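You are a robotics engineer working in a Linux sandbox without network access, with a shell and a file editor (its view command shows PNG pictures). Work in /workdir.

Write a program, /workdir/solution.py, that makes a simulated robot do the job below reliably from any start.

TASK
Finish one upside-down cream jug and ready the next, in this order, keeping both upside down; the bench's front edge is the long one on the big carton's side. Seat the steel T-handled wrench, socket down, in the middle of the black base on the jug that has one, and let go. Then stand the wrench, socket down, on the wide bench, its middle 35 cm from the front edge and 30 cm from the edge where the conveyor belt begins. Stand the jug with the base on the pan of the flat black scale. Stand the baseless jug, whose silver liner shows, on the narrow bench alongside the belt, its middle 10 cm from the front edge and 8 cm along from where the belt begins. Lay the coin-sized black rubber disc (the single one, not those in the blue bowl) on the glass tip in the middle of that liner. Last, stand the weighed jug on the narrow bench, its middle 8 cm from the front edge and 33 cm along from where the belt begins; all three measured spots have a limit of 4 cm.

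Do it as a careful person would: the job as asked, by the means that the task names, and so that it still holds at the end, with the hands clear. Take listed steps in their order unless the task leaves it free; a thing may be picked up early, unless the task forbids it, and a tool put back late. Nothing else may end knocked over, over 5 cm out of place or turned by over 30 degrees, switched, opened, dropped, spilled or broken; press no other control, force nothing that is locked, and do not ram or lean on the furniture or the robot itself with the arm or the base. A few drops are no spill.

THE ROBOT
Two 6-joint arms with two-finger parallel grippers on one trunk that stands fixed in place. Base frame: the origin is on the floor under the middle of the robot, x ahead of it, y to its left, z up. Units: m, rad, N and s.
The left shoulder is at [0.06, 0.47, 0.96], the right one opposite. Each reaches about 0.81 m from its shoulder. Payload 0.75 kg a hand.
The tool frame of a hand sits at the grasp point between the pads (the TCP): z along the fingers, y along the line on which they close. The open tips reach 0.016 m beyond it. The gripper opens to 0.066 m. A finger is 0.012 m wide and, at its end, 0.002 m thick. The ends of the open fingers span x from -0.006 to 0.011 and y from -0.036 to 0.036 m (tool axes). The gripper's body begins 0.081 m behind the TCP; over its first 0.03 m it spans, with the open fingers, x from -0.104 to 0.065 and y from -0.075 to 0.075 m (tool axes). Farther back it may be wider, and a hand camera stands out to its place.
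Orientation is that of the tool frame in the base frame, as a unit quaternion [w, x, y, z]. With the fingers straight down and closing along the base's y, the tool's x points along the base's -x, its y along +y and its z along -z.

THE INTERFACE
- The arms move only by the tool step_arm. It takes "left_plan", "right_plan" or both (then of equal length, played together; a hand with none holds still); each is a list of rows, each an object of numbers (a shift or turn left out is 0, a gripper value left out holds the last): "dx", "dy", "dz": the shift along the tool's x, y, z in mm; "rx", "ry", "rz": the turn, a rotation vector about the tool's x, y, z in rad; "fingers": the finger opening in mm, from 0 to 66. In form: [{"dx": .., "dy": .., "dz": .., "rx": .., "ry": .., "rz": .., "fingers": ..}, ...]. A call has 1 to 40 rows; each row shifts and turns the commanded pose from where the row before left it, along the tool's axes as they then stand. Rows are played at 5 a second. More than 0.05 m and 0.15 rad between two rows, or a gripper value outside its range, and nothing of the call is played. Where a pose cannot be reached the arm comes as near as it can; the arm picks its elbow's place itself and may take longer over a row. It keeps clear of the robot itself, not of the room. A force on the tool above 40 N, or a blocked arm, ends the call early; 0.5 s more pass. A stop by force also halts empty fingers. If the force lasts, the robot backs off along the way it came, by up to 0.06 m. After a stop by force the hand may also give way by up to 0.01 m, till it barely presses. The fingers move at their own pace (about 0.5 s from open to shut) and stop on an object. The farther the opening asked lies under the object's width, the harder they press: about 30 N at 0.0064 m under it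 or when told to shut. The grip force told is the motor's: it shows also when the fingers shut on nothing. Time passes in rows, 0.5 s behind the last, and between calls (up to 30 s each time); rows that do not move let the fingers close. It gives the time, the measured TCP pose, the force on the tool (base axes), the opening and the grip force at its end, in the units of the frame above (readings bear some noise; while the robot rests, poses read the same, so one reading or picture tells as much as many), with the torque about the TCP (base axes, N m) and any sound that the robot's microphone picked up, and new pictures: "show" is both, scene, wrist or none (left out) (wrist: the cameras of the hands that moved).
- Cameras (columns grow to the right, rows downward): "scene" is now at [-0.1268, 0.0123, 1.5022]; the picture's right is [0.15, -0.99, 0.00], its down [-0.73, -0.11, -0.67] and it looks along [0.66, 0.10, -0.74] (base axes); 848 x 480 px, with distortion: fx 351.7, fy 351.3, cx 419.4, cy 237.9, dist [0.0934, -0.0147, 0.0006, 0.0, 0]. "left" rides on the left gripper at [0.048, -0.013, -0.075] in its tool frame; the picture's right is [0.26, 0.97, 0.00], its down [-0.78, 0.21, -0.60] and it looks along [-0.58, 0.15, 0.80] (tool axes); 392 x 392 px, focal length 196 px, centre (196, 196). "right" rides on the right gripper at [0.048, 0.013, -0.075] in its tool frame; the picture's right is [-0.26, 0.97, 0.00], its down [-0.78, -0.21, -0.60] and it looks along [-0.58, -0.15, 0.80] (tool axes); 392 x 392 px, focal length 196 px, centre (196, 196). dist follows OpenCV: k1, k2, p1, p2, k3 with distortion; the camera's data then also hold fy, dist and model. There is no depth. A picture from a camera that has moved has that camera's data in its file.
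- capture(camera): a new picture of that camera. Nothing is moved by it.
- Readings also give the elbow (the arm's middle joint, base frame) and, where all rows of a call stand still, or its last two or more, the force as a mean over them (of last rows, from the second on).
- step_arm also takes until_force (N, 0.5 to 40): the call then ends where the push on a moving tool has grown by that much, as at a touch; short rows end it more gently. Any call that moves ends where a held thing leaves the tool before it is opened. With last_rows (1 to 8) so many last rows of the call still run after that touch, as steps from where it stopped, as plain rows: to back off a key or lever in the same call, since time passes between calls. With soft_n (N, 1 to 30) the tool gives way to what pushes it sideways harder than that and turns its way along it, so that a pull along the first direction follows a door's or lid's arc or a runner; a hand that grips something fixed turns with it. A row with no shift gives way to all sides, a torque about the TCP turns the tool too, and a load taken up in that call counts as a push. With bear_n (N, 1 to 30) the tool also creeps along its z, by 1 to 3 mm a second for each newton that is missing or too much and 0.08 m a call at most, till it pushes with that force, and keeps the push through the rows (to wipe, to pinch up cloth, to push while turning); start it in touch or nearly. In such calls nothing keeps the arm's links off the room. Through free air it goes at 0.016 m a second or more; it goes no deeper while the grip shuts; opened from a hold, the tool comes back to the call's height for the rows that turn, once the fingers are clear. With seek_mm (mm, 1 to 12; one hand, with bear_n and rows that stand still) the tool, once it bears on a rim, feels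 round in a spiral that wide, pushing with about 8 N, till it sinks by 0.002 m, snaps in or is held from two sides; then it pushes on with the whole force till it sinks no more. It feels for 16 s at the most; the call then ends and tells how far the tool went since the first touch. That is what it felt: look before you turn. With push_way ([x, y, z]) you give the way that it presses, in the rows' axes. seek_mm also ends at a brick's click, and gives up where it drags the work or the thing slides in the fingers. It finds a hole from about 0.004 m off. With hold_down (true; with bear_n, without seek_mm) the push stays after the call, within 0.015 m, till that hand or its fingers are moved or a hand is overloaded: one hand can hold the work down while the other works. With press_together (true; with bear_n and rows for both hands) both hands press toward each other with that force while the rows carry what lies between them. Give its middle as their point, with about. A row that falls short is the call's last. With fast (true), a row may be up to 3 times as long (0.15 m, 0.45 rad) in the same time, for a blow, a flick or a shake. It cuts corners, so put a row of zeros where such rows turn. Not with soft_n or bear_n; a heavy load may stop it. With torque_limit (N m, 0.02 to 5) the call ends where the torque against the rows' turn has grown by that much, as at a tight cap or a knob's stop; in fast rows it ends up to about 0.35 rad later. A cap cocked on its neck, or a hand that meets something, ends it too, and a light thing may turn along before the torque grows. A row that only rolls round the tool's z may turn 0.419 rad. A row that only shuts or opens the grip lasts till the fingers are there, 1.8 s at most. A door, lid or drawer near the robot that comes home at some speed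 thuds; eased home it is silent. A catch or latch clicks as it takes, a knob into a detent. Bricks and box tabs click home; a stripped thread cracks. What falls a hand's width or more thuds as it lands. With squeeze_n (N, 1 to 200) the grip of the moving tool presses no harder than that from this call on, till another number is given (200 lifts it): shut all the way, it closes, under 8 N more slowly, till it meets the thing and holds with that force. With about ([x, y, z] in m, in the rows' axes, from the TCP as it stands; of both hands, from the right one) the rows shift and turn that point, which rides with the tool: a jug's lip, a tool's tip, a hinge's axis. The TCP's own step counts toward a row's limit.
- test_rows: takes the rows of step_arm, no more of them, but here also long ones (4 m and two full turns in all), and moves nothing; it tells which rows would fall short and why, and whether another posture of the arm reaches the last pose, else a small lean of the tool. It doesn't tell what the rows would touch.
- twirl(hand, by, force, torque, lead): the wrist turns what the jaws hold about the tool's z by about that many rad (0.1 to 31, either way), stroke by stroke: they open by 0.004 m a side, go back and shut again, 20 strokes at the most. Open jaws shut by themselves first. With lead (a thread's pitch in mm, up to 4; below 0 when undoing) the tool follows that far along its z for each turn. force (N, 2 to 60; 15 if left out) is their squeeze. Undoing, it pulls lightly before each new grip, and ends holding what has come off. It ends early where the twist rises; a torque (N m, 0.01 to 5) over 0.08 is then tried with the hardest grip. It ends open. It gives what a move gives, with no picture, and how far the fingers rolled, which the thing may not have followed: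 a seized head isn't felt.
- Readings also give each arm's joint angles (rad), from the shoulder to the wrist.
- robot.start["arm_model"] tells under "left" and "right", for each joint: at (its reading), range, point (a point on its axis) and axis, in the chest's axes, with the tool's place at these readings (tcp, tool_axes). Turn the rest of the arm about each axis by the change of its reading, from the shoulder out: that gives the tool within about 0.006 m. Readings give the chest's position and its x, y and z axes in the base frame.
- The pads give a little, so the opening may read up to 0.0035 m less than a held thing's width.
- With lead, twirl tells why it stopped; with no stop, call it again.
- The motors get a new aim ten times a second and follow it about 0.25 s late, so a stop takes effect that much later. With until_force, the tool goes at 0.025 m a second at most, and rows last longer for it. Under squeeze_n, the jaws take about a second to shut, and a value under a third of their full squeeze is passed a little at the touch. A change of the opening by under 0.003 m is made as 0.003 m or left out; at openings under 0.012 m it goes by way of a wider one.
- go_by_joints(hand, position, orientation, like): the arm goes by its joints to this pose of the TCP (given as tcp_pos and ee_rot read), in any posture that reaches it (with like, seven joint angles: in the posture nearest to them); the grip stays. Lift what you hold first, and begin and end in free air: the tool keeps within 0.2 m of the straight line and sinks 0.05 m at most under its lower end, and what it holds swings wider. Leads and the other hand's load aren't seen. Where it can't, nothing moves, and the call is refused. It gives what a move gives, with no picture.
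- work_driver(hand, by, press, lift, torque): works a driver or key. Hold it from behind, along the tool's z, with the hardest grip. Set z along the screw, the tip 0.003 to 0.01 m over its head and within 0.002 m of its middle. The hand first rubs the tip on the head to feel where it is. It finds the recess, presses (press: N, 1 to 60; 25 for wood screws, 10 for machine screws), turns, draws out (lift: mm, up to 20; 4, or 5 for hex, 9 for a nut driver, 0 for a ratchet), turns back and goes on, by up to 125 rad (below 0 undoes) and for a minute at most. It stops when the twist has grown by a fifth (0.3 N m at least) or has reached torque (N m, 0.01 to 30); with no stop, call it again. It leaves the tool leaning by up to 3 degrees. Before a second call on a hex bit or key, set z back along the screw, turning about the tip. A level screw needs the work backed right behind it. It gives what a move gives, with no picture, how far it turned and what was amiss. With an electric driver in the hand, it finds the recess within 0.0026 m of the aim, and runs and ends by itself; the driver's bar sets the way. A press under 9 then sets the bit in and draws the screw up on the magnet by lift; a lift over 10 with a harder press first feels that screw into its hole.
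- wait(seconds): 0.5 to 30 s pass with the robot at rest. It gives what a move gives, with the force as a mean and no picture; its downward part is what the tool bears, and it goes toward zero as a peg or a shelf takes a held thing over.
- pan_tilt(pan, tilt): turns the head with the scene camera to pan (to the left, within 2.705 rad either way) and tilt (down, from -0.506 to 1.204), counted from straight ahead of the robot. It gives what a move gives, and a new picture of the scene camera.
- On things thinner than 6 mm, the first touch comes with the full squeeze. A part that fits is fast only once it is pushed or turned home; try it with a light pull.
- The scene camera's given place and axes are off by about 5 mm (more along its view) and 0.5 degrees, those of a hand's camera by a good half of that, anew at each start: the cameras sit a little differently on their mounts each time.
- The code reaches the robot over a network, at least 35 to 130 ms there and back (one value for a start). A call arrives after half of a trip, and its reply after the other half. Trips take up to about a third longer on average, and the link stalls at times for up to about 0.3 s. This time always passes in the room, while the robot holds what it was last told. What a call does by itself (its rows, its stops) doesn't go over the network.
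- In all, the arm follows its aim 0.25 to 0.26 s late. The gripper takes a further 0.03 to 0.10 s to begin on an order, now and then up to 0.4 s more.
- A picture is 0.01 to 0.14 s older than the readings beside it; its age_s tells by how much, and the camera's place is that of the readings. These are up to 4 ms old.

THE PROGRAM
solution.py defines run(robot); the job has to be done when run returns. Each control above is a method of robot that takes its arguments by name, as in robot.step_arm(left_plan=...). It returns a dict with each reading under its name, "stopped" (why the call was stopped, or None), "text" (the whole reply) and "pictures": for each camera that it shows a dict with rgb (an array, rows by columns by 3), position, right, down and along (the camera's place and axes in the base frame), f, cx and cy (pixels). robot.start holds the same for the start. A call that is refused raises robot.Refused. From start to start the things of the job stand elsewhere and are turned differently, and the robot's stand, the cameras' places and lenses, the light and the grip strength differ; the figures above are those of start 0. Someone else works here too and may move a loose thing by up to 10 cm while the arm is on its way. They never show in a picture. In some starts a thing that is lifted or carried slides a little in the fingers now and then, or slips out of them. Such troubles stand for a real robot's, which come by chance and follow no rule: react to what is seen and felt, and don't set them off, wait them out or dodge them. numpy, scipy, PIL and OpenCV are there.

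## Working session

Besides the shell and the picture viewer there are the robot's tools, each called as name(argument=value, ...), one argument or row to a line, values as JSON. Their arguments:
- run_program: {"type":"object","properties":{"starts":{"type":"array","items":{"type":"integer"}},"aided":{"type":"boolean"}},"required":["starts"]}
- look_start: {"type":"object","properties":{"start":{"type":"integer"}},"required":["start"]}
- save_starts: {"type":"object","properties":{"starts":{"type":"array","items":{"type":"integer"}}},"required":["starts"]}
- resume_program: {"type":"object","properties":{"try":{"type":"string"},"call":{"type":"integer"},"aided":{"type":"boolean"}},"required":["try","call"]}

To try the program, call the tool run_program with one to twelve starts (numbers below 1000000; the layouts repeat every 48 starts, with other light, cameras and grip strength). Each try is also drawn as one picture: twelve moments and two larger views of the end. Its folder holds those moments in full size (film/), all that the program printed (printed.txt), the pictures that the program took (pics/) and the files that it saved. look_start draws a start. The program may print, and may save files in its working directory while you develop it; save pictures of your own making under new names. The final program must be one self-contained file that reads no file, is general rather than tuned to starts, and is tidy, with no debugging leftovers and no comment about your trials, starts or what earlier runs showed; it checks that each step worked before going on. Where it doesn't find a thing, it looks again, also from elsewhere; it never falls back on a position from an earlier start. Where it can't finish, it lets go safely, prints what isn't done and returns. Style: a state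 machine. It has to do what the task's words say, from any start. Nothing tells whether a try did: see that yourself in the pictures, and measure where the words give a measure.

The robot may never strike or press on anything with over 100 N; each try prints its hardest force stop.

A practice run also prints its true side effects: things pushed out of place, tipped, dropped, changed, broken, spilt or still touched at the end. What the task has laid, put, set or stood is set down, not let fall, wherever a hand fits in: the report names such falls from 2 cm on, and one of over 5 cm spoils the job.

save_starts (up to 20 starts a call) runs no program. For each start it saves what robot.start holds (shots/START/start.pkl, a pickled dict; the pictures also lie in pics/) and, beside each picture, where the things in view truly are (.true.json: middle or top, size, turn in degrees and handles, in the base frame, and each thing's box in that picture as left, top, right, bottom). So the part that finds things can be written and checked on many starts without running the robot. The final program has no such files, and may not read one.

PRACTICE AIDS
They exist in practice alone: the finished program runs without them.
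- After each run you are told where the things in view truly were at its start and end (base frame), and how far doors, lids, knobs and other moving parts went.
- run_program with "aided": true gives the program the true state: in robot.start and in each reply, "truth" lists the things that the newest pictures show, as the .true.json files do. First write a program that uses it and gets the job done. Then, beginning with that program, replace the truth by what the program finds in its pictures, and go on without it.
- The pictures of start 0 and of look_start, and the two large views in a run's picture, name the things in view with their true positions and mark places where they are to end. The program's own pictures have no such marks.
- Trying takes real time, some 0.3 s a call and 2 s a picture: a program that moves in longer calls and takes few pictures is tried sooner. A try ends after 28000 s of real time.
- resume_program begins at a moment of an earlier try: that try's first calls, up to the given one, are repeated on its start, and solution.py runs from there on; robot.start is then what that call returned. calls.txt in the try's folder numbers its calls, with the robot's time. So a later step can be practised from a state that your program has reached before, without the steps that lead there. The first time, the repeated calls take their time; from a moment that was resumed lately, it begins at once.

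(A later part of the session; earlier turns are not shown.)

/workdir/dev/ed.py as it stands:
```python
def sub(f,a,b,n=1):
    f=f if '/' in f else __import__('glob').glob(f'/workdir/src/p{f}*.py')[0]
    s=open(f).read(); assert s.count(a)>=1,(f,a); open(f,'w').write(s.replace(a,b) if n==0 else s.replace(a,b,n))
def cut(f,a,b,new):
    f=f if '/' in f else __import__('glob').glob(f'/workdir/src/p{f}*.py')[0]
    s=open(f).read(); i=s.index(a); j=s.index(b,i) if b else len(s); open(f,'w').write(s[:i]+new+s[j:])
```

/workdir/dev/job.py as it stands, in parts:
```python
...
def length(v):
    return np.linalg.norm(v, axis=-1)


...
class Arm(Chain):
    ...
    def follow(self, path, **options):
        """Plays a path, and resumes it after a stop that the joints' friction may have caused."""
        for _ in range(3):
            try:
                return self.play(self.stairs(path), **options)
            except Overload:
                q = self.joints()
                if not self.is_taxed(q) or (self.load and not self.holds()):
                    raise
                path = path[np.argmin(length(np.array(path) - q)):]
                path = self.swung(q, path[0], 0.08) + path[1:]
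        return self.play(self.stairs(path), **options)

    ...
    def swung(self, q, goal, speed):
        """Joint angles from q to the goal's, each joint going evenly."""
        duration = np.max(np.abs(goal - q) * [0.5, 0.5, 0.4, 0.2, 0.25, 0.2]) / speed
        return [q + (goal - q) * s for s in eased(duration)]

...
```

```bash
cd /workdir && cat src/p5*.py src/p4*.py
```

```text
# ---------------------------------------------------------------- looking and handling

SHAPES = {"based": BasedJug(), "baseless": BaselessJug(), "stack": Stack(), "wrench": Wrench(), "disc": Disc(),
          "scale": Scale()}
JUG_OF = {"wrench": "based", "disc": "baseless"}
BENCH_HEIGHT = 0.72
GAZES = [(0.0, 0.8), (0.25, 0.7), (-0.25, 0.9)]
LOOKOUTS = [("right", 0.22, -0.3), ("right", 0.2, -0.12), ("right", 0.2, -0.48), ("left", 0.25, 0.1), ("left", 0.3, 0.32)]
# For the left hand: x, y, z, yaw and lean of poses that put the fingers before various backgrounds.
BACKDROPS = [(0.38, 0.3, 1.16, -0.5, 0.2), (0.38, 0.5, 1.2, 0.0, 1.05), (0.28, 0.52, 1.15, 0.0, 0.1),
             (0.4, 0.35, 1.16, 0.5, 0.2), (0.38, 0.5, 1.2, -0.4, 0.9), (0.42, 0.25, 1.16, -1.0, 0.4)]
HEAD_SPREAD = [0.02, 0.02, 0.015, 0.005, 0.005, 0.1]
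HAND_SPREAD = [0.02, 0.02, 0.015, 0.04, 0.04, 0.06]
CLOSE_SPREAD = [0.006, 0.006, 0.004, 0.012, 0.012, 0.01]


class Cell:
    """The robot at the bench: where the things are, and how they are found, taken and set down.

    Poses are kept as the head's camera finds them; each arm adds its own offset."""

    def __init__(self, robot):
        self.link = Link(robot)
        self.arms = {hand: Arm(self.link, hand) for hand in SIDE}
        self.bench = None
        self.things = {}           # the poses of those that no hand holds
        self.riding = {}           # the poses, in its frame, of those that were seen to lie on a jug
        self.false_leads = []      # names and poses of things that a hand did not find there
        self.tried_holds = []

    def holder(self, name):
        return next((arm for arm in self.arms.values() if arm.load and arm.load.name == name), None)

    def on_jug(self, name):
        return name in self.things and self.things[name].p[2] > BENCH_HEIGHT + 0.1

    def pan(self):
        return self.things["scale"] @ upright(Scale.middle + Scale.top * UP)

    # ---- the head's camera

    def head_views(self):
        """Pictures from one gaze after another, each brought in line with the bench."""
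        for pan, tilt in GAZES:
            view = View(self.link.call("pan_tilt", pan=pan, tilt=tilt)["pictures"]["scene"])
            near = self.bench or upright((0.33, 0.0, BENCH_HEIGHT))
            extent = (0.03, 0.03, 0.0) if self.bench else (0.2, 0.32, 0.0)
            seen = find(view, Bench(), near, extent, [0.02, 0.02, 0.0005, 0.002, 0.002, 0.05])
            if seen:
                self.bench = self.bench or upright(seen.pose.p, seen.pose.yaw())
                view.pose = self.bench @ upright(seen.pose.p, seen.pose.yaw()).inverse() @ view.pose
                yield view

    def unblocked(self, view, name, pose, offset=0.0):
        """The view less the things that may hide the named one at the pose, and less its lookalikes."""
        def distance(key, at):
            return length(at.put(SHAPES[key].top * UP) - view.pose.p)

        others = [(key, at.shifted(offset)) for key, at in self.things.items() if key != name]
        hiding = [(SHAPES[key], at) for key, at in others if at.p[2] + SHAPES[key].top > pose.p[2] + 0.05
                  and (name == "disc" or distance(key, at) < distance(name, pose))]
        leads = [at.shifted(offset) for key, at in self.false_leads if key == name]
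        lookalikes = [(SHAPES[name], at) for at in leads if sum(length(at.p - other.p) < 0.02 for other in leads) > 1]
        return view.without(*hiding, *lookalikes)

    def spot_in(self, view, name, near, extent, swing):
        """The pose of a thing in the head's picture, slid along the line of sight to the height of near."""
        shape, view = SHAPES[name], self.unblocked(view, name, near)
        seen = find(view, shape, near, (*extent, 0), HEAD_SPREAD, swing, 5 if extent[0] > 0.1 else 2)
        if not seen or seen.share < 0.55:
            return None
        middle, eye = seen.pose.put(shape.top / 2 * UP), view.pose.p
        middle = eye + (middle - eye) * (near.p[2] + shape.top / 2 - eye[2]) / (middle[2] - eye[2])
        if any(SHAPES[key].gap(at.local(middle)) < -0.025 for key, at in self.things.items() if key != name):
            return None
        return upright(middle - shape.top / 2 * UP, seen.pose.yaw())

    def spot(self, view, name):
        """Looks where the thing was left, and then all over the bench."""
        places = [(self.things[name], (0.03, 0.03), 0.2)] if name in self.things and not self.on_jug(name) else []
        if name == "wrench" and "based" in self.things:
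            places.append((self.things["based"].shifted(BasedJug.SEAT * UP), (0.02, 0.02), np.pi))
        if name == "based" and "scale" in self.things:
            places.append((self.pan(), (0.04, 0.04), np.pi))
        places.append((self.bench @ upright((0.24, 0.0, 0.0)), (0.24, 0.48 if name == "disc" else 0.56), np.pi))
        for place in places:
            pose = self.spot_in(view, name, *place)
            if pose:
                self.things[name] = pose
                return True
        return False

    def survey(self, *needed):
        """Finds the tall things and the needed ones anew; what the head misses, the hands look for."""
        self.park()
        missing = [name for name in SHAPES if (name in needed or SHAPES[name].top > 0.05)
                   and not self.holder(name) and name not in self.riding]
        for view in self.head_views():
            missing = [name for name in missing if not self.spot(view, name)]
            if not set(missing) & set(needed):
                break
        if not self.bench:
            raise Trouble("the bench is not in sight")
        for name in set(missing) & set(needed):
            self.hunt(name)
        for name, pose in self.riding.items():
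            self.things[name] = self.things[JUG_OF[name]] @ pose

    # ---- the hands' cameras

    def calibrate(self, arm):
        """Measures the camera's mount against the fingers, which show best in a blend of several pictures."""
        pictures, sightings, side = [arm.picture()], [], SIDE[arm.hand]
        stated = arm.read_pose().inverse() @ camera_of(pictures[0])
        for x, y, z, yaw, lean in BACKDROPS:
            self.travel(arm, fingers_down((x, y * side, z), yaw * side, lean))
            newest = arm.picture()
            sightings += [find_fingers([newest, *others], stated, arm.width())
                          for count in range(3) for others in combinations(pictures, count)]
            pictures.append(newest)
            best = max(sightings, key=Sighting.merit)
            if best.share > 0.9:
                break
        if best.share < 0.7:
            raise Trouble(f"the {arm.hand} camera does not show the fingers")
        arm.mount = best.pose.inverse() @ stated

    def vantage(self, arm, tool, point, distance):
        """A pose like the tool's from which the point shows above the fingers."""
        toward, options = unit(np.cross(tool.R[:, 2], (point - arm.shoulder) * [1, 1, 0])), []
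        for lean, share in grid([0.0, 0.15, 0.3, 0.45], [1.0, 0.85, 0.7]):
            R = turn(lean * toward) @ tool.R
            pose = Pose(point - R @ (arm.mount.p + share * distance * np.array([-0.17, 0.0, 1.0])), R)
            cost = arm.strain(pose) + 4 * lean + 8 * (1 - share)
            if cost < 12 and self.room(arm, arm.solve(pose)) > 0.015:
                options.append((-cost, pose))
        return leading(options, 1)[0] if options else backed(tool, 0.09)

    def hunt(self, name):
        """Looks for a thing from above, from one place after another."""
        for hand, *place in LOOKOUTS:
            arm = self.arms[hand]
            near = (self.bench @ upright((*place, 0.0))).shifted(arm.offset)
            self.park(but=arm)
            self.travel(arm, self.vantage(arm, fingers_down(near.p, -0.3 * SIDE[hand], 0.15), near.p, 0.46))
            view = self.unblocked(arm.look(), name, near, arm.offset)
            seen = find(view, SHAPES[name], near, (0.15, 0.15, 0), HAND_SPREAD, np.pi, 5)
            if seen and seen.share > 0.55:
                pose = seen.pose if name == "disc" else arm.level(seen.pose)
                self.things[name] = upright((*(pose.p - arm.offset)[:2], BENCH_HEIGHT), pose.yaw())
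                return
        self.false_leads.clear()
        if JUG_OF.get(name) in self.things:    # the next look goes to its jug
            self.things[name] = self.things[JUG_OF[name]].shifted(SHAPES[JUG_OF[name]].SEAT * UP)
        raise Trouble(f"the {name} is not to be found")

    def measure(self, arm, name, extent, view=None):
        """The pose of a thing as this hand finds it, up to extent from where it is thought to be.

        What lies on a jug is measured together with that jug."""
        view = self.unblocked(view or arm.look(), name, self.things[name].shifted(arm.offset), arm.offset)
        if arm.load:
            view = view.without((arm.load.shape, arm.tool() @ arm.load.pose))
        if name not in self.riding:
            return self.locate(arm, name, SHAPES[name], extent, view)
        shape, swing = (WrenchedJug(self.riding[name]), 0.12) if name == "wrench" else (BaselessJug(), 0.0)
        pose = self.locate(arm, JUG_OF[name], shape, extent, view, swing) @ self.riding[name]
        self.things[name] = pose.shifted(-arm.offset)
        return pose

    def locate(self, arm, name, shape, extent, view, swing=0.12):
        """Finds an upright thing in a hand's picture and corrects that arm's offset.

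        It also corrects the skew where all of the thing shows large: the disc from near, the others from afar."""
        near, far, is_disc = self.things[name].shifted(arm.offset), extent > 0.02, name == "disc"
        spread, swaying = np.array(HAND_SPREAD if far else CLOSE_SPREAD), far and not is_disc
        if not isinstance(shape, Jug):
            spread[3:] = np.maximum(spread[3:], [0.07, 0.07, 0.05] if is_disc else [0.04, 0.04, 0.05])
        extents = (extent, extent, 0.018 if swaying else min(extent, 0.01))
        seen = find(view, shape, near, extents, spread, swing * far, 3 if far else 2, 0.07 * swaying)
        if not seen:
            self.false_leads += [(name, self.things[name])] * (far and is_disc)
            raise Trouble(f"the {name} is not where it was")
        pose = arm.level(seen.pose) if far != is_disc else seen.pose.turned(-seen.pose.tilt(), seen.pose.put(shape.top * UP))
        arm.offset = pose.p - self.things[name].p
        self.things[name] = upright(self.things[name].p, pose.yaw())
        return pose

    def check_load(self, arm, view=None):
        """Makes sure that the hand still holds its load, and measures how that sits in the fingers.

        A load that has swung too far to be levelled keeps its former turn: it rights itself when it is set down."""
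        load, tool = arm.load, arm.tool()
        if not arm.holds():
            raise Trouble(f"the {load.name} has slipped from the fingers")
        seen = find_held(view or arm.look(), load.shape, tool, tool @ load.pose)
        if seen.share > load.shape.held_share and seen.count >= 15:
            pose = tool.inverse() @ seen.pose
            is_askew = length((load.hold.tool @ pose).tilt()) > load.hold.play
            arm.load = load._replace(pose=Pose(pose.p, load.pose.R) if is_askew else pose, is_askew=is_askew)

    # ---- getting about

    def clearance(self, points, but=None):
        rooms = [SHAPES[name].room(pose.local(points)).min() for name, pose in self.things.items() if name != but]
        return min([*rooms, points[:, 2].min() - BENCH_HEIGHT + 0.01])

    def room(self, arm, q):
        """The least distance of the arm, its fingers and its load from the things and the bench."""
        tool = arm.tool(q)
        points = [arm.body(q), tool.put(grid([0.004], [-0.04, 0.0, 0.04], [0.016, -0.03]))]
        if arm.load:
            points.append((tool @ arm.load.pose).put(arm.load.shape.skin()))
        return self.clearance(np.vstack(points) - arm.offset)

    def raised(self, arm, q, height, least):
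        """Joint angles with the tool lifted to a height, and drawn in by least or as far as the reach needs."""
        tool = arm.tool(q)
        inward = unit((arm.shoulder - tool.p) * [1, 1, 0])
        for d in np.arange(least, 0.26, 0.02) if height > tool.p[2] else ():
            high = arm.solve(tool.shifted((height - tool.p[2]) * UP + d * inward), q)
            if margin(high) > 0.06 and arm.stretch(high) < (max(0.54, arm.stretch(q) - 0.005) if arm.load else 0.57):
                return high
        return q

    def routes(self, arm, start, end):
        """Lists of joint angles that lead from start to end, the lowest first, each with the room that it may lack."""
        for share in (0.85, 0.7, 0.55) if arm.is_overdrawn(start) else ():
            swivelled = np.r_[end[0], start[1:]]
            drawn_in = swivelled + share * (end - swivelled)
            drawn_in[1] = max(drawn_in[1], start[1])
            yield [start, swivelled, drawn_in, end], 0.018
        low = max(arm.tool(q).p[2] for q in (start, end)) + 0.03
        heights = [(0, 0), (0, low), (low, low), (0, HIGH), (HIGH, 0), (HIGH, HIGH), (HIGH + 0.08, HIGH + 0.08)]
        for (out, home), inward in product(heights, (0.0, 0.06, 0.12)):
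            yield [start, self.raised(arm, start, out, inward), self.raised(arm, end, home, inward), end], 0.0
        for inward in (0.0, 0.03, 0.06):    # by steps, so as to keep to a straight line in a gap between the jugs
            out, home = ([self.raised(arm, q, HIGH - below, inward * (1 - 3 * below)) for below in (0.24, 0.12, 0.0)]
                         for q in (start, end))
            yield [start, *out, *home[::-1], end], 0.0

    def travel(self, arm, goal, then=None):
        """Goes to a pose in free air, over the things if they are in the way, in a posture that suits the next."""
        start, end, routes = arm.joints(), arm.solve(goal, arm.solve(then or goal)), []
        if margin(end) < 0.01:
            raise Trouble(f"the {arm.hand} arm cannot reach {np.round(goal.p, 2)}")
        for stops, allowed in self.routes(arm, start, end):
            path = [start] + [q for a, b in zip(stops, stops[1:]) if a is not b
                              for q in arm.swung(a, b, 0.16 if arm.load else 0.25)]
            rooms, places = np.array([self.room(arm, q) for q in path]), np.array([arm.tool(q).p for q in path])
            from_ends = [rooms[k] - 0.004 + 0.15 * length(places - places[k]) for k in (0, -1)]
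            routes.append(((np.minimum(np.minimum(*from_ends), 0.035) - rooms).max(), len(routes), path[1:]))
            if routes[-1][0] <= allowed:
                break
        lack, _, path = min(routes)
        if lack > 0.02:
            raise Trouble(f"the {arm.hand} arm has no free way")
        arm.swing(path, fingers=WIDE_OPEN if not arm.load and rooms[0] > 0.01 else None)

    def park(self, but=None):
        for arm in self.arms.values():
            rest = fingers_down((0.28, 0.52 * SIDE[arm.hand], 1.15), 0.0, 0.1)
            if arm.load:
                rest = Pose(rest.p, turn(wrap(-bearing(-arm.tool().R[:, 0])) * UP) @ arm.tool().R)
            if arm is not but and length(arm.tool().p - rest.p) > 0.04:
                self.travel(arm, rest)

    # ---- taking and setting down

    def choose(self, name, goals, holds=None):
        """The arm, hold and goal that suit best, or None. The goals come as (pose, cost)."""
        pose, options = self.things[name], []
        for arm in self.arms.values():
            tried = [hold.tool for *who, hold in self.tried_holds if who == [arm, name]]
            for hold in holds or HOLDS[name]:
                tool = pose.shifted(arm.offset) @ hold.tool
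                _, sloping, leaning = tool.R[2] - hold.tool.R[2]
                cost = hold.cost + arm.strain(tool) + 15 * abs(sloping) + 8 * max(leaning, 0)
                if cost < 14:
                    cost += 0.3 * arm.strain(backed(tool, 0.07)) + 0.3 * arm.strain(tool.shifted(0.04 * UP))
                if cost < 14:
                    cost += 0.5 * min(sum(length(turn_of(other.R.T @ hold.tool.R)) < 0.3 for other in tried), 3)
                    options.append((cost + self.crowding(arm, tool, name), arm, hold))
        best, choice = 28.0, None
        for cost, arm, hold in sorted(options, key=lambda option: option[0]):
            for goal, extra in goals:
                if cost + extra < best:
                    total = cost + extra + self.placing_cost(arm, goal.shifted(arm.offset) @ hold.tool, name, best - cost - extra)
                    if total < best:
                        best, choice = total, (arm, hold, goal)
        return choice

    def placing_cost(self, arm, tool, name, enough=np.inf):
        cost = arm.strain(tool) + 0.3 * arm.strain(tool.shifted(0.04 * UP))
        return cost + 0.3 * arm.strain(backed(tool, 0.06)) + self.crowding(arm, tool, name) if cost < enough else cost

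    def crowding(self, arm, tool, name):
        room = self.clearance(arm.body(arm.solve(tool)) - arm.offset, name)
        return np.inf if room < 0.006 else 100 * max(0.035 - room, 0)

    def approach(self, arm, name, hold):
        """Brings the open fingers round a thing; gives its pose."""
        shape, pose = SHAPES[name], self.things[name].shifted(arm.offset)
        self.tried_holds.append((arm, name, hold))
        self.park(but=arm)
        distance = 0.27 if isinstance(shape, Jug) else 0.22
        self.travel(arm, self.vantage(arm, pose @ hold.tool, pose.put(shape.top * UP), distance))
        pose = self.measure(arm, name, 0.04)
        self.travel(arm, backed(pose @ hold.tool, 0.06), then=pose @ hold.tool)
        pose = self.measure(arm, name, 0.012)
        arm.move(backed(pose @ hold.tool, 0.04), fingers=hold.opening)
        if name == "disc":
            return self.straddle_disc(arm, hold)
        arm.settle(backed(pose @ hold.tool, 0.04), 0.003)
        arm.move(backed(pose @ hold.tool, 0.008), speed=0.05)
        arm.settle(pose @ hold.tool, 0.002)
        arm.relax()
        return pose

    def take(self, arm, name, hold):
        pose = self.approach(arm, name, hold)
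        held = arm.tool().inverse() @ pose
        width = arm.grip(0.0, hold.force)
        if not hold.widths[0] <= width <= hold.widths[1]:
            raise Trouble(f"the fingers did not shut on the {name} as they should")
        held = held.shifted((hold.tool.inverse().p - held.p) * LEFT + (name == "disc") * 0.0012 * held.R[:, 2])
        arm.load = Load(name, SHAPES[name].gripped(width, held.R[1]), hold, held, pose, width, arm.sag.copy())
        self.things.pop(name)
        self.riding.pop(name, None)

    def straddle_disc(self, arm, hold):
        """Stands the open fingers' tips beside the disc, on what it lies on; gives the disc's pose."""
        pose = self.measure(arm, "disc", 0.008)
        for press in (0.008, 0.009, 0.01, 0.011):
            arm.move((pose @ hold.tool).shifted(0.012 * UP), speed=0.04)
            arm.move((pose @ hold.tool).shifted(0.005 * UP), speed=0.03)
            arm.send([arm.aim.shifted(-press * UP)])
            arm.relax()
            pose = self.measure(arm, "disc", 0.006)
            back, aside, deep = (pose @ hold.tool).local(arm.tool().p)
            if -0.003 < back < 0.002 and abs(aside) < 0.0025 and deep > -0.0008:
                break
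        return pose

    def holding(self, arm, pose):
        """The tool's pose that puts the load at the given one."""
        return pose @ arm.load.pose.inverse()

    def lift(self, arm, height):
        origin = arm.load.origin
        arm.rise(height)
        self.check_load(arm)
        lack = origin.p[2] + height - (arm.tool() @ arm.load.pose).p[2]
        if isinstance(arm.load.shape, Jug):
            arm.move(self.holding(arm, upright(origin.p + height * UP, origin.yaw())), speed=0.05)
        elif lack > 0.006:
            arm.rise(lack)

    def lift_clear(self, arm):
        """Lifts the load off what it may touch."""
        skin = (arm.tool() @ arm.load.pose).put(arm.load.shape.skin())
        if self.clearance(skin - arm.offset) < 0.014:
            with suppress(Trouble):
                arm.rise(0.028)

    def carry(self, arm, goal):
        """Takes the load to its goal and sets it down: a jug low over the bench, the others over what is in the way."""
        goal = goal.shifted(arm.offset)
        if isinstance(arm.load.shape, Jug):
            self.glide(arm, goal, max(goal.p[2], arm.load.origin.p[2]) + 0.02)
        else:
            self.travel(arm, self.holding(arm, goal.shifted(0.04 * UP)), then=self.holding(arm, goal))
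        for height in (0.02, 0.012):
            self.check_load(arm)
            arm.move(self.holding(arm, goal.shifted(height * UP)), speed=0.04)
        self.set_down(arm, 0.04)

    def glide(self, arm, goal, height):
        """Carries the load upright and in a straight line, at the given level of its foot."""
        start = arm.tool() @ arm.load.pose
        yaw, by = start.yaw(), wrap(goal.yaw() - start.yaw())
        way = [upright((*(start.p + (goal.p - start.p) * s)[:2], height), yaw + by * s) for s in np.linspace(0, 1, 6)[1:]]
        arm.move(*[self.holding(arm, pose) for pose in way], speed=0.08)

    def set_down(self, arm, most):
        if not arm.touch_down(0.008 if isinstance(arm.load.shape, Jug) else 0.005, most):
            raise Trouble(f"nothing is under the {arm.load.name}")
        self.release(arm)

    def unload(self, arm):
        """Notes the load as standing on what is under it: its jug, the scale or the bench."""
        name, pose = arm.load.name, (arm.tool() @ arm.load.pose).shifted(-arm.offset)
        foot = np.r_[pose.p[:2], BENCH_HEIGHT]
        if name in JUG_OF and length((foot - self.things[JUG_OF[name]].p)[:2]) < Jug.RIM:
            foot[2] += SHAPES[JUG_OF[name]].SEAT
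        elif "scale" in self.things and SHAPES["scale"].room(self.things["scale"].local(foot)) < 0:
            foot[2] += Scale.top
        self.things[name] = upright(foot, pose.yaw())
        arm.load, arm.sag = None, arm.load.sag

    def release(self, arm):
        opening = arm.load.hold.opening
        self.unload(arm)
        self.withdraw(arm, opening)

    def withdraw(self, arm, opening):
        """Opens the fingers and draws them back the way they came."""
        tool = arm.tool()
        arm.relax()
        arm.grip(opening)
        arm.move(backed(tool, 0.02), speed=0.04)
        with suppress(Trouble):
            arm.move(backed(tool, 0.06))


# ---------------------------------------------------------------- ways of holding the things

class Hold(NamedTuple):
    tool: Pose       # in the thing's frame
    opening: float   # of the fingers on the way in and out
    widths: tuple    # least and most that they may read when shut on it
    cost: float
    force: float = 200.0
    play: float = np.pi    # how far the thing may swing in it and still be handled well


class Load(NamedTuple):
    name: str
    shape: Shape
    hold: Hold
    pose: Pose       # in the tool's frame
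    origin: Pose     # where it was taken
    width: float     # of the fingers on it
    sag: np.ndarray  # of the arm without it
    is_askew: bool = False


def backed(tool, distance):
    return tool.shifted(-distance * tool.R[:, 2])


def pinch(point, yaw, lean, x=0.004):
    """Fingers down with their tips at the point: the tips' middle, or the place x on them."""
    tool = fingers_down(point, yaw, lean)
    return tool.shifted(-tool.R @ [x, 0.0, 0.016])


def wrench_holds():
    """On the rod: from above at its middle, or from the side next to the socket."""
    for yaw in (0.0, np.pi):
        for lean in (0.25, 0.35, 0.5):
            tool = fingers_down(Wrench.ROD_HEIGHT * UP, yaw, lean)
            yield Hold(tool.shifted(-tool.R @ [0.002, 0.0, -0.005]), 0.03, (0.004, 0.012), 2 * abs(lean - 0.35))
        for side, slant, lean in grid([1, -1], np.linspace(-0.45, 0.45, 7), [1.1, 1.2, 1.3]):
            rod, z = heading(yaw), fingers_down(np.zeros(3), yaw + side * np.pi / 2 + slant, lean).R[:, 2]
            y = unit(np.cross(rod, z))
            tool = Pose(0.055 * rod + Wrench.ROD_HEIGHT * UP + 0.003 * z, np.column_stack([np.cross(y, z), y, z]))
            yield Hold(tool, 0.04, (0.004, 0.012), 2 + 2 * abs(slant) + 10 * abs(1.25 - lean), play=0.2)


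def rim_holds(radius, depth, azimuths, opening, widths):
    """Across a ring or a wall, the fingers leaning along it."""
    for azimuth, side, lean in grid(azimuths, [1, -1], [0.0, 0.15, 0.3, 0.45, 0.6]):
        tool = pinch(radius * heading(azimuth) + depth * UP, azimuth + side * np.pi / 2, lean)
        yield Hold(tool, opening, widths, 10 * (lean - 0.1) ** 2)


def disc_holds():
    """Lightly across its rim, for the rubber gives, with the tips' lower corners beside its middle."""
    for yaw, lean in grid(np.arange(24) * np.pi / 12, [0.1, 0.2, 0.3, 0.45, 0.6]):
        yield Hold(pinch(np.zeros(3), yaw, lean, 0.008), 0.042, (0.019, 0.031), 12 * (lean - 0.22) ** 2, 5.0, 0.24)


HOLDS = {
    "wrench": list(wrench_holds()),
    "based": list(rim_holds(0.048, BasedJug.SEAT + 0.003, [np.pi / 4 + k * np.pi / 2 + d for k in range(4)
                                                             for d in (-0.3, 0.0, 0.3)], 0.044, (0.017, 0.027))),
    "baseless": list(rim_holds(0.074, Jug.top - 0.03, np.arange(1, 16) * np.pi / 8, 0.036, (0.0012, 0.008))),
    "disc": list(disc_holds()),
}
```

```bash
cd /workdir && cat /tmp/t.py; cat dev/exp_nudge.py; cat dev/state.py; cat dev/sum.sh; ./py /tmp/t.py 036_start8 left 70 84
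```

```text
import sys
from moves import *
def torques(C,q,r,h):
    T=C.forward(q); F=np.array(r[h+'_wrist_force']); M=np.array(r[h+'_ft_torque']); out=[]
    for e in np.eye(6):
        P=C.forward(q+1e-5*e); out.append((F@(P.p-T.p)+M@turn_of(P.R@T.R.T))/1e-5)
    return np.array(out)
if __name__=='__main__':
  run,h=sys.argv[1:3]; L=rec.load('/workdir/runs/'+run); C=Chain(h)
  for m in moves(run):
    if m['h']==h and int(sys.argv[3])<=m['n']<=int(sys.argv[4]):
        print(m['n'],'dq',(m['q']-m['q0'])[1:3]*1000,'lag',(m['q']-m['c'][-1])[[1,2,4]]*1000,'tau',torques(C,m['q'],L[m['n']][2],h)[[1,2,4]].round(2).tolist(),'F',m['F'],'s %.3f r %.2f'%(C.stretch(m['q']),length((m['p']-C.shoulder)[:2])),'g',m['g'])
import sys; sys.path.insert(0,'/workdir/dev')
import numpy as np, rec, job, stub, traceback
from job import *
def run(robot):
    sys.stdout=open('out.txt','w',buffering=1)
    R=rec.Rec(robot); stub.instrument(R); J=Job(R); rec.restore(J,job)
    for a in J.arms.values(): a.reset()
    for off in [None,(3.5,0),(0,3.5),(-3,-3),(7,-5)]:
      try:
        if off:
            print('OFF',off)
            jug=J.things['baseless']; J.tried_holds.clear()
            goals=[(upright(jug.put(BaselessJug.SEAT*UP),yaw),0.2*abs(yaw)) for yaw in np.arange(-12,12)*np.pi/12]
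            arm,seat=J.fetch('disc',goals,.03)
            seat=jug.inverse()@seat.shifted(np.r_[off,0]/1000)
            J.compare(arm,seat,.012); J.steer(arm,seat,.025); J.hover(arm,seat,.007); J.steer(arm,seat,.008); J.release(arm)
        for k in range(3):
            if J.is_seated('disc'): print('SEATED after',k); break
            print('NUDGE',J.nudge_disc())
      except Exception: traceback.print_exc(file=sys.stdout); J.let_go(); J.is_seated('disc')
    sys.stdout=sys.__stdout__
import sys,pickle,io,contextlib
from replay import *
run,stop=sys.argv[1],int(sys.argv[2]); S={}
def plain(x):
    if hasattr(x,'_fields'): return (type(x).__name__,[plain(v) for v in x])
    return x
def hook(m,J,F):
    f=m.Arm.send
    def send(a,*p,**k):
        if F.n==stop and not S:
            S.update(arms={h:{n:plain(getattr(b,n)) for n in ('aim','sag','skew','mount','offset','load')} for h,b in J.arms.items()},things={n:plain(p) for n,p in J.things.items()},bench=plain(J.bench)); raise End
        return f(a,*p,**k)
    m.Arm.send=send
with contextlib.redirect_stdout(io.StringIO()): replay(run,stop+5,hook=hook)
pickle.dump(S,open('/workdir/dev/state.pkl','wb')); print(S['arms']['left']['sag'],S['arms']['right']['sag'])
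#!/bin/bash
for r in /workdir/runs/$1*; do echo "== $r $(grep -c STOP $r/out.txt) stops; $(tail -1 $r/out.txt)"; grep 'is_seated\|^Trouble\|Traceback\|Error' $r/out.txt | grep -v -- '-223\.\|-24[0-9]\. \]' | sed 's/ cpu.*//' | cut -c1-130; grep '^#.*look_over' $r/out.txt | tail -1 | cut -c1-260; done
70 dq [ -7. -23.] lag [54.7  3.7  5.8] tau [5.62, 3.65, 0.84] F [ 0.4  1.4 -8.1] s 0.584 r 0.74 g 0.0
71 dq [ 0. -3.] lag [29.2  1.9  9.6] tau [0.99, 1.28, 0.84] F [-0.2  5.6 -2. ] s 0.585 r 0.74 g 0.2
72 dq [0. 2.] lag [29.2  3.9  9.6] tau [-0.37, 0.0, 0.13] F [-1.   1.7  0.3] s 0.584 r 0.74 g 32.0
73 dq [  2. -98.] lag [78.6 13.6  6.4] tau [7.52, 1.47, -2.02] F [  8.9 -27.1  -6.5] s 0.592 r 0.74 g 32.0
74 dq [0. 0.] lag [52.1  7.7  7.3] tau [4.86, 3.25, 1.02] F [-0.5  1.8 -7.1] s 0.592 r 0.74 g 31.8
75 dq [ 0. -2.] lag [52.1  5.7  7.3] tau [6.02, 4.83, 1.92] F [ -3.2   9.5 -10.2] s 0.592 r 0.74 g 31.9
80 dq [-14. 335.] lag [ 12.8 -20.7  13.4] tau [0.38, -0.92, -0.46] F [ 7.4 -4.1 -0.1] s 0.563 r 0.74 g 32.1
82 dq [-64. 339.] lag [65.3  4.9  9. ] tau [9.16, 1.31, 2.52] F [ 17.3  -6.5 -18.5] s 0.437 r 0.62 g 32.2
83 dq [0. 0.] lag [65.3  4.9  7. ] tau [9.13, 1.43, 2.55] F [ 17.   -5.7 -18.3] s 0.437 r 0.62 g 32.1
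84 dq [ 44. -26.] lag [13.6 19.  14.5] tau [-0.81, 2.96, 0.35] F [-13.8   3.9   5.7] s 0.442 r 0.62 g 31.9
```

```bash
cd /workdir && cat /tmp/r.py; ./py /tmp/r.py 036_start8 76 80 12 | cut -c1-200 | head -120; grep -n 'STOP' runs/036_start8/out.txt | cut -c1-250
```

```text
import sys; sys.path.insert(0,'/workdir/dev')
from replay import *
run,lo,hi=sys.argv[1],int(sys.argv[2]),int(sys.argv[3])
def hook(m,J,F):
    f=m.Arm.send
    def send(a,poses,*p,**k):
        if lo<=F.n+1<=hi and poses:
            q=a.joints(); print(F.n+1,'q',np.degrees(q).round(1),'lag',(a.lag()*1000).round(),'mid',(a.friction(q)[0]*1000).round(),'half',(a.friction(q)[1]*1000).round())
            for P in poses[:int(sys.argv[4])]: print('     ',((a.inverse(P,q)-q)*1000).round())
        return f(a,poses,*p,**k)
    m.Arm.send=send
    g=m.Cell.routes
    def routes(s,arm,start,end):
        for r,al in g(s,arm,start,end):
            if lo<=F.n+1<=hi: print('route',[np.degrees(x).round().tolist() for x in r[1:]],al)
            yield r,al
    m.Cell.routes=routes
replay(run,hi+1,hook=hook)
route [[20.0, 49.0, 36.0, -36.0, 32.0, -51.0], [20.0, 49.0, 89.0, -13.0, -23.0, -82.0], [20.0, 45.0, 98.0, -8.0, -32.0, -87.0]] 0.018
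76 q [ 72.2  49.1  36.1 -36.   32.2 -51.3] lag [-0. 52.  6. 10.  8. 10.] mid [-0. 52.  8.  3.  9.  8.] half [ 3. 27.  8.  2.  4.  3.]
      [ -8. -52.  -6. -10.  -8. -10.]
      [-22. -52.  -6. -10.  -8. -10.]
      [-45. -52.  -6. -10.  -8. -10.]
      [-76. -52.  -6. -10.  -8. -10.]
      [-113.  -52.   -6.  -10.   -8.  -10.]
      [-156.  -52.   -6.  -10.   -8.  -10.]
      [-204.  -52.   -6.  -10.   -8.  -10.]
      [-256.  -52.   -6.  -10.   -8.  -10.]
      [-311.  -52.   -6.  -10.   -8.  -10.]
      [-369.  -52.   -6.  -10.   -8.  -10.]
      [-428.  -52.   -6.  -10.   -8.  -10.]
      [-487.  -52.   -6.  -10.   -8.  -10.]
77 q [ 40.9  49.7  37.7 -36.4  32.1 -49.6] lag [ 0. -0.  0.  0.  0.  0.] mid [-0. 52.  8.  3.  9.  8.] half [ 3. 28.  8.  2.  4.  3.]
      [  1. -82. -23.   1.   1. -18.]
      [  5. -88. -36.   5.  -3. -32.]
      [  6. -91. -43.   6.  -2. -40.]
      [-58. -91. -43.   6.  -2. -40.]
      [-113.  -91.  -43.    6.   -2.  -40.]
      [-165.  -91.  -43.    6.   -2.  -40.]
      [-213.  -91.  -43.    6.   -2.  -40.]
      [-256.  -91.  -43.    6.   -2.  -40.]
      [-294.  -91.  -43.    6.   -2.  -40.]
      [-324.  -91.  -43.    6.   -2.  -40.]
      [-347.  -91.  -43.    6.   -2.  -40.]
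      [-362.  -91.  -43.    6.   -2.  -40.]
78 q [ 40.5  49.9  34.9 -35.5  32.4 -51.4] lag [ 0.  0. -0.  0.  0.  0.] mid [-0. 52.  8.  3.  9.  8.] half [ 3. 28.  8.  2.  4.  3.]
      [  6. -86. -17.  -8.   1.   0.]
      [  8. -93. -17. -10.   8.   1.]
      [ 11. -41.  11. -12. -10.  -3.]
      [ 13. -41.  22. -14. -18.  -3.]
      [-50. -41.  22. -14. -18.  -3.]
      [-106.  -41.   22.  -14.  -18.   -3.]
      [-158.  -41.   22.  -14.  -18.   -3.]
      [-206.  -41.   22.  -14.  -18.   -3.]
      [-249.  -41.   22.  -14.  -18.   -3.]
      [-286.  -41.   22.  -14.  -18.   -3.]
      [-317.  -41.   22.  -14.  -18.   -3.]
      [-340.  -41.   22.  -14.  -18.   -3.]
79 q [ 40.9  49.8  35.1 -36.3  32.8 -49.9] lag [ 0.  0.  0. -0. -0.  0.] mid [-0. 52.  8.  3.  9.  8.] half [ 3. 28.  8.  2.  4.  3.]
      [  0. -86. -17.   1.  -2. -17.]
      [  1. -92. -17.   2.   2. -23.]
      [  1. -39.   9.   4. -16. -29.]
      [  1. -39.  17.   6. -24. -35.]
      [-59. -39.  17.   6. -24. -35.]
      [-114.  -39.   17.    6.  -24.  -35.]
      [-166.  -39.   17.    6.  -24.  -35.]
      [-214.  -39.   17.    6.  -24.  -35.]
      [-257.  -39.   17.    6.  -24.  -35.]
      [-295.  -39.   17.    6.  -24.  -35.]
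      [-325.  -39.   17.    6.  -24.  -35.]
      [-348.  -39.   17.    6.  -24.  -35.]
Trouble with the wrench: the left arm was stopped: stopped in row 3 (left hand): the force on the tool passed its limit at 40 N (the readings are from after the stop); the commanded pose is now the me
route [[20.0, 50.0, 35.0, -36.0, 33.0, -49.0], [20.0, 50.0, 89.0, -13.0, -22.0, -81.0], [20.0, 45.0, 98.0, -8.0, -32.0, -87.0]] 0.018
80 q [ 41.   49.8  35.3 -36.2  32.9 -49.1] lag [-0. -0.  0. -0. -0.  0.] mid [-0. 52.  8.  3.  9.  8.] half [ 3. 28.  8.  2.  4.  3.]
      [-13.   0.  -0.   0.   0.  -0.]
      [-41.   0.  -0.   0.   0.  -0.]
      [-81.   0.  -0.   0.   0.  -0.]
      [-131.    0.   -0.    0.    0.   -0.]
      [-185.    0.   -0.    0.    0.   -0.]
      [-239.    0.   -0.    0.    0.   -0.]
      [-289.    0.   -0.    0.    0.   -0.]
      [-330.    0.   -0.    0.    0.   -0.]
      [-357.    0.   -0.    0.    0.   -0.]
      [-368.    0.   -0.    0.    0.   -0.]
      [-368.  -27.    8.    3.  -22.  -15.]
      [-368.  -27.   29.   12.  -44.  -28.]
58:  #76 STOP stretch 0.590 the left arm was stopped: stopped in row 15 (left hand): the force on the tool passed its limit at 40 N (the readings are from after the stop); the co
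59:  #77 STOP stretch 0.593 the left arm was stopped: stopped in row 7 (left hand): the force on the tool passed its limit at 40 N (the readings are from after the stop); the com
60:  #78 STOP stretch 0.593 the left arm was stopped: stopped in row 5 (left hand): the force on the tool passed its limit at 40 N (the readings are from after the stop); the com
61:  #79 STOP stretch 0.593 the left arm was stopped: stopped in row 3 (left hand): the force on the tool passed its limit at 40 N (the readings are from after the stop); the com
```

```bash
cd /workdir && PYTHONPATH=dev python3 - <<'E'
from ed import *
sub('3','''        """Plays a path, and resumes it after a stop that the joints' friction may have caused."""''',
'''        """Plays a path, and resumes it after a stop that the joints' friction may have caused.

        Each joint then makes up for what it has given way as it goes on, not before."""''')
sub('3','''                path = path[np.argmin(length(np.array(path) - q)):]
                path = self.swung(q, path[0], 0.08) + path[1:]
''','''                rest = np.array(path[np.argmin(length(np.array(path) - q)):])
                gone = np.cumsum(np.abs(np.diff(rest, axis=0, prepend=rest[:1])), 0) + 1e-9 * np.arange(1, len(rest) + 1)[:, None] ** 9
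                path = list(rest + (q - rest[0]) * (1 - gone / gone[-1]))
''')
E
grep -n "gone" src/p3*.py; cat dev/rec.py | head -80; cat dev/stub.py | head -120
```

```text
247:                gone = np.cumsum(np.abs(np.diff(rest, axis=0, prepend=rest[:1])), 0) + 1e-9 * np.arange(1, len(rest) + 1)[:, None] ** 9
248:                path = list(rest + (q - rest[0]) * (1 - gone / gone[-1]))
import pickle, cv2, numpy as np, time, copy
def pack(r):
    r=dict(r); r.pop('text',None) if len(r.get('text',''))>3000 else None
    P={}
    for k,c in r.get('pictures',{}).items():
        c=dict(c); c['rgb']=cv2.imencode('.png',c['rgb'],[cv2.IMWRITE_PNG_COMPRESSION,1])[1]; P[k]=c
    r['pictures']=P
    return r
def unpack(r):
    for c in r.get('pictures',{}).values():
        if c['rgb'].ndim<3: c['rgb']=cv2.imdecode(c['rgb'],cv2.IMREAD_COLOR)
    return r
class Rec:
    def __init__(s,robot):
        s.robot=robot; s.start=robot.start; s.Refused=robot.Refused; s.f=open('log.pkl','wb'); s.n=0
        s.last=robot.start; s.truth=robot.start.get('truth')
        pickle.dump(('start',{},pack(robot.start)),s.f)
    def __getattr__(s,name):
        def call(**kw):
            try: r=getattr(s.robot,name)(**kw)
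            except s.Refused as e:
                s.note('refused',n=s.n,name=name,kw=kw,why=str(e)); print(f'  #{s.n} REFUSED {name} {e}'); raise
            s.n+=1; s.last=r
            if 'truth' in r: s.truth=r['truth']
            pickle.dump((name,kw,pack(r)),s.f); s.f.flush()
            return r
        return call
    def note(s,tag,**kw):
        pickle.dump(('note',dict(tag=tag,**kw),{}),s.f); s.f.flush()
def load(path,notes=False):
    import os
    if os.path.isdir(path): path+='/log.pkl'
    out=[]
    with open(path,'rb') as f:
        while True:
            try: n,k,r=pickle.load(f)
            except EOFError: break
            if n=='note' and not notes: continue
            out.append((n,k,unpack(r)))
    return out
def thing(truth,name,near=None):
    T=[t for t in truth if t['name']==name]
    if near is not None: T.sort(key=lambda t:np.linalg.norm(np.array(t.get('centre',t.get('top')))[:len(near)]-near))
    return T[0] if T else None
def restore(J,m):
    S=pickle.load(open('/workdir/dev/state.pkl','rb'))
    def back(x): return getattr(m,x[0])(*[back(v) for v in x[1]]) if isinstance(x,tuple) and isinstance(x[0],str) else x
    for h,d in S['arms'].items():
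        for n,v in d.items(): setattr(J.arms[h],n,back(v))
    J.things={n:back(p) for n,p in S['things'].items()}; J.bench=back(S['bench'])
import sys, os, time, traceback
sys.path.insert(0,'/workdir/dev')
import importlib, job, rec, draw
import numpy as np, cv2
from job import *
def instrument(R):
    np.set_printoptions(linewidth=200,suppress=True,precision=1)
    os.makedirs('ov',exist_ok=True)
    NAMES={'BasedJug':'based vacuum jug','BaselessJug':'baseless vacuum jug','WrenchedJug':'based vacuum jug','Wrench':'socket wrench','Disc':'rubber tip guard'}
    depth=[0]; cnt=[0]; STATE=[""]
    def log(tag,view,shape,seen,near):
        n=type(shape).__name__; hand=view.rgb.shape[1]<500
        print(f'  #{R.n} {tag} {"H" if hand else "S"} {n}', 'NONE near' if not seen else f'{seen.share:.2f}/{seen.count}',(seen.pose if seen else near).p*1000,'' if not seen else f'yaw {np.degrees(seen.pose.yaw()):.1f} tilt {np.degrees(seen.pose.tilt()[:2])} d {(seen.pose.put(shape.top*UP)-near.put(shape.top*UP))*1000}')
        if hand and n!='Fingers':
            R.note('see',n=R.n,how=tag,shape=n,cam=tuple(view.pose),free=np.packbits(view.free),near=tuple(near),seen=seen and (tuple(seen.pose),seen.share,seen.count),state=STATE[0])
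        if n!='Bench' or not seen:
            cnt[0]+=1; cv2.imwrite(f'ov/{R.n:03d}_{cnt[0]:03d}_{n}.jpg',draw.overlay(view,[(shape,seen.pose if seen else near)],2))
    f0,fit0=job.find,job.fit
    def find(view,shape,near,*a,**k):
        depth[0]+=1; s=f0(view,shape,near,*a,**k); depth[0]-=1; log('find',view,shape,s,near); return s
    def fit(view,shape,pose,*a,**k):
        s=fit0(view,shape,pose,*a,**k)
        if not depth[0] and len(k.get('reaches',()))!=8: log('fit',view,shape,s,pose)
        return s
    fh0=job.find_held
    def find_held(view,shape,tool,last):
        depth[0]+=1; s=fh0(view,shape,tool,last); depth[0]-=1; log('held',view,shape,s,last); return s
    fr0=job.find_resting
    def find_resting(view,shape,seat):
        depth[0]+=1; s=fr0(view,shape,seat); depth[0]-=1; log('rest',view,shape,s,seat); return s
    job.find,job.fit,job.find_held,job.find_resting=find,fit,find_held,find_resting
    def axis(t): return upright(t['centre'],np.radians(t['yaw'])).put(np.array([-.025,0,-.121]))
    def true_miss(name,under):
        try:
            a=rec.thing(R.truth,NAMES[type(SHAPES[name]).__name__]); b=rec.thing(R.truth,NAMES[type(SHAPES[under]).__name__])
            d=np.array(a['centre'])-axis(b); d[2]=a['centre'][2]-a['size'][2]/2-b['foot_top_z'][0]-SHAPES[under].SEAT
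            return f"true {d*1000} t{a['tilt']} dyaw {wrap(a['yaw']-b['yaw']-45,90)}"
        except Exception as e: return 'true ?'

    def truth(only=None):
        out=[]
        for t in R.truth or []:
            if t['name'] in (NAMES.values() if only is None else [NAMES[type(SHAPES[only]).__name__]]) and 'centre' in t and t['centre'][0]<.8: out.append(f"{t['name'][:8]} {np.array(t['centre'])*1000} y{t['yaw']:.0f} t{t['tilt']} z{t['foot_top_z'][0]}")
        return '; '.join(out)
    def trace(cls,name,show=None):
        f=getattr(cls,name)
        def g(self,*a,**k):
            t=time.process_time(); n=R.n
            if show is None: STATE[0]=name; print(f'#{R.n} {name} t={R.last.get("clock")}',truth() if name in Job.STEPS else '')
            r=f(self,*a,**k)
            if show: print(f'  #{n}-{R.n} {name}',show(self,a,r),f'cpu {time.process_time()-t:.1f}')
            return r
        setattr(cls,name,g)
    for s in list(Job.STEPS)+['let_go']: trace(Job,s)
    def choice(s,a,r):
        if not r: return None
        arm,h,g=r; T=s.things[a[0]]@h.tool
        return f'{arm.hand} z {T.R[:,2].round(2).tolist()} p {T.p*1000} q {np.degrees(arm.solve(T))} dyaw {np.degrees(wrap(g.yaw()-s.things[a[0]].yaw())):.0f} q {np.degrees(arm.solve(g@h.tool))}'
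    trace(Cell,'choose',choice)
    trace(Job,'compare',lambda s,a,r:f'est {r[0].R@r[1].p*1000} {np.degrees(turn_of(r[1].R))} '+true_miss(a[0].load.name,JUG_OF[a[0].load.name]))
    trace(Job,'is_seated',lambda s,a,r:f'{r} '+true_miss(a[0],JUG_OF[a[0]]))
    trace(Arm,'inch',lambda s,a,r:f'{a[0]*1000} lead {(s.friction(s.joints())[0]-s.lag())*1000}')
    trace(Cell,'straddle_disc',lambda s,a,r:f'{(r@a[1].tool).local(a[0].tool().p)*1000}')
    ff0=job.find_fingers
    def find_fingers(p,*a):
        depth[0]+=1; s=ff0(p,*a); depth[0]-=1; print(f'  #{R.n} fingers {len(p)} {s.share:.2f} {s.pose.p*1000}'); return s
    job.find_fingers=find_fingers
    call0=Arm.call
    def call(s,n,**k):
        try: return call0(s,n,**k)
        except Trouble as t: print(f'  #{R.n} STOP stretch {s.stretch(s.joints()):.3f}',str(t)[:150]); raise
    Arm.call=call
    trace(Cell,'take',lambda s,a,r:f'w {a[0].width()*1000:.1f} off {a[0].offset*1000} skew {np.degrees(turn_of(a[0].skew))} held-nominal {(a[2].tool@a[0].load.pose).put(a[2].tool.p)*1000-a[2].tool.p*1000}')
    trace(Cell,'check_load',lambda s,a,r:f'w {a[0].width()*1000:.1f} '+truth(a[0].load.name))
    trace(Arm,'touch_down',lambda s,a,r:f'{r} lag {(s.read_pose().p-s.aim.p)*1000} F {s.read("wrist_force")}')
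    trace(Arm,'by_joints',lambda s,a,r:f'{np.degrees(a[0])} {np.degrees(s.joints())} t {R.last["clock"]}')
    trace(Cell,'calibrate',lambda s,a,r:a[0].mount.p*1000)
def run(robot):
    sys.stdout=open('out.txt','w',buffering=1)
    import shutil; shutil.copy('/workdir/dev/job.py','job.py')
    R=rec.Rec(robot); instrument(R)
    try: job.run(R)
    except Exception: traceback.print_exc(file=sys.stdout)
    print('calls',R.n,'clock',R.last.get('clock'))
    sys.stdout=sys.__stdout__
    print(''.join(l for l in open('out.txt') if l[0] not in ' #')[-700:])
```

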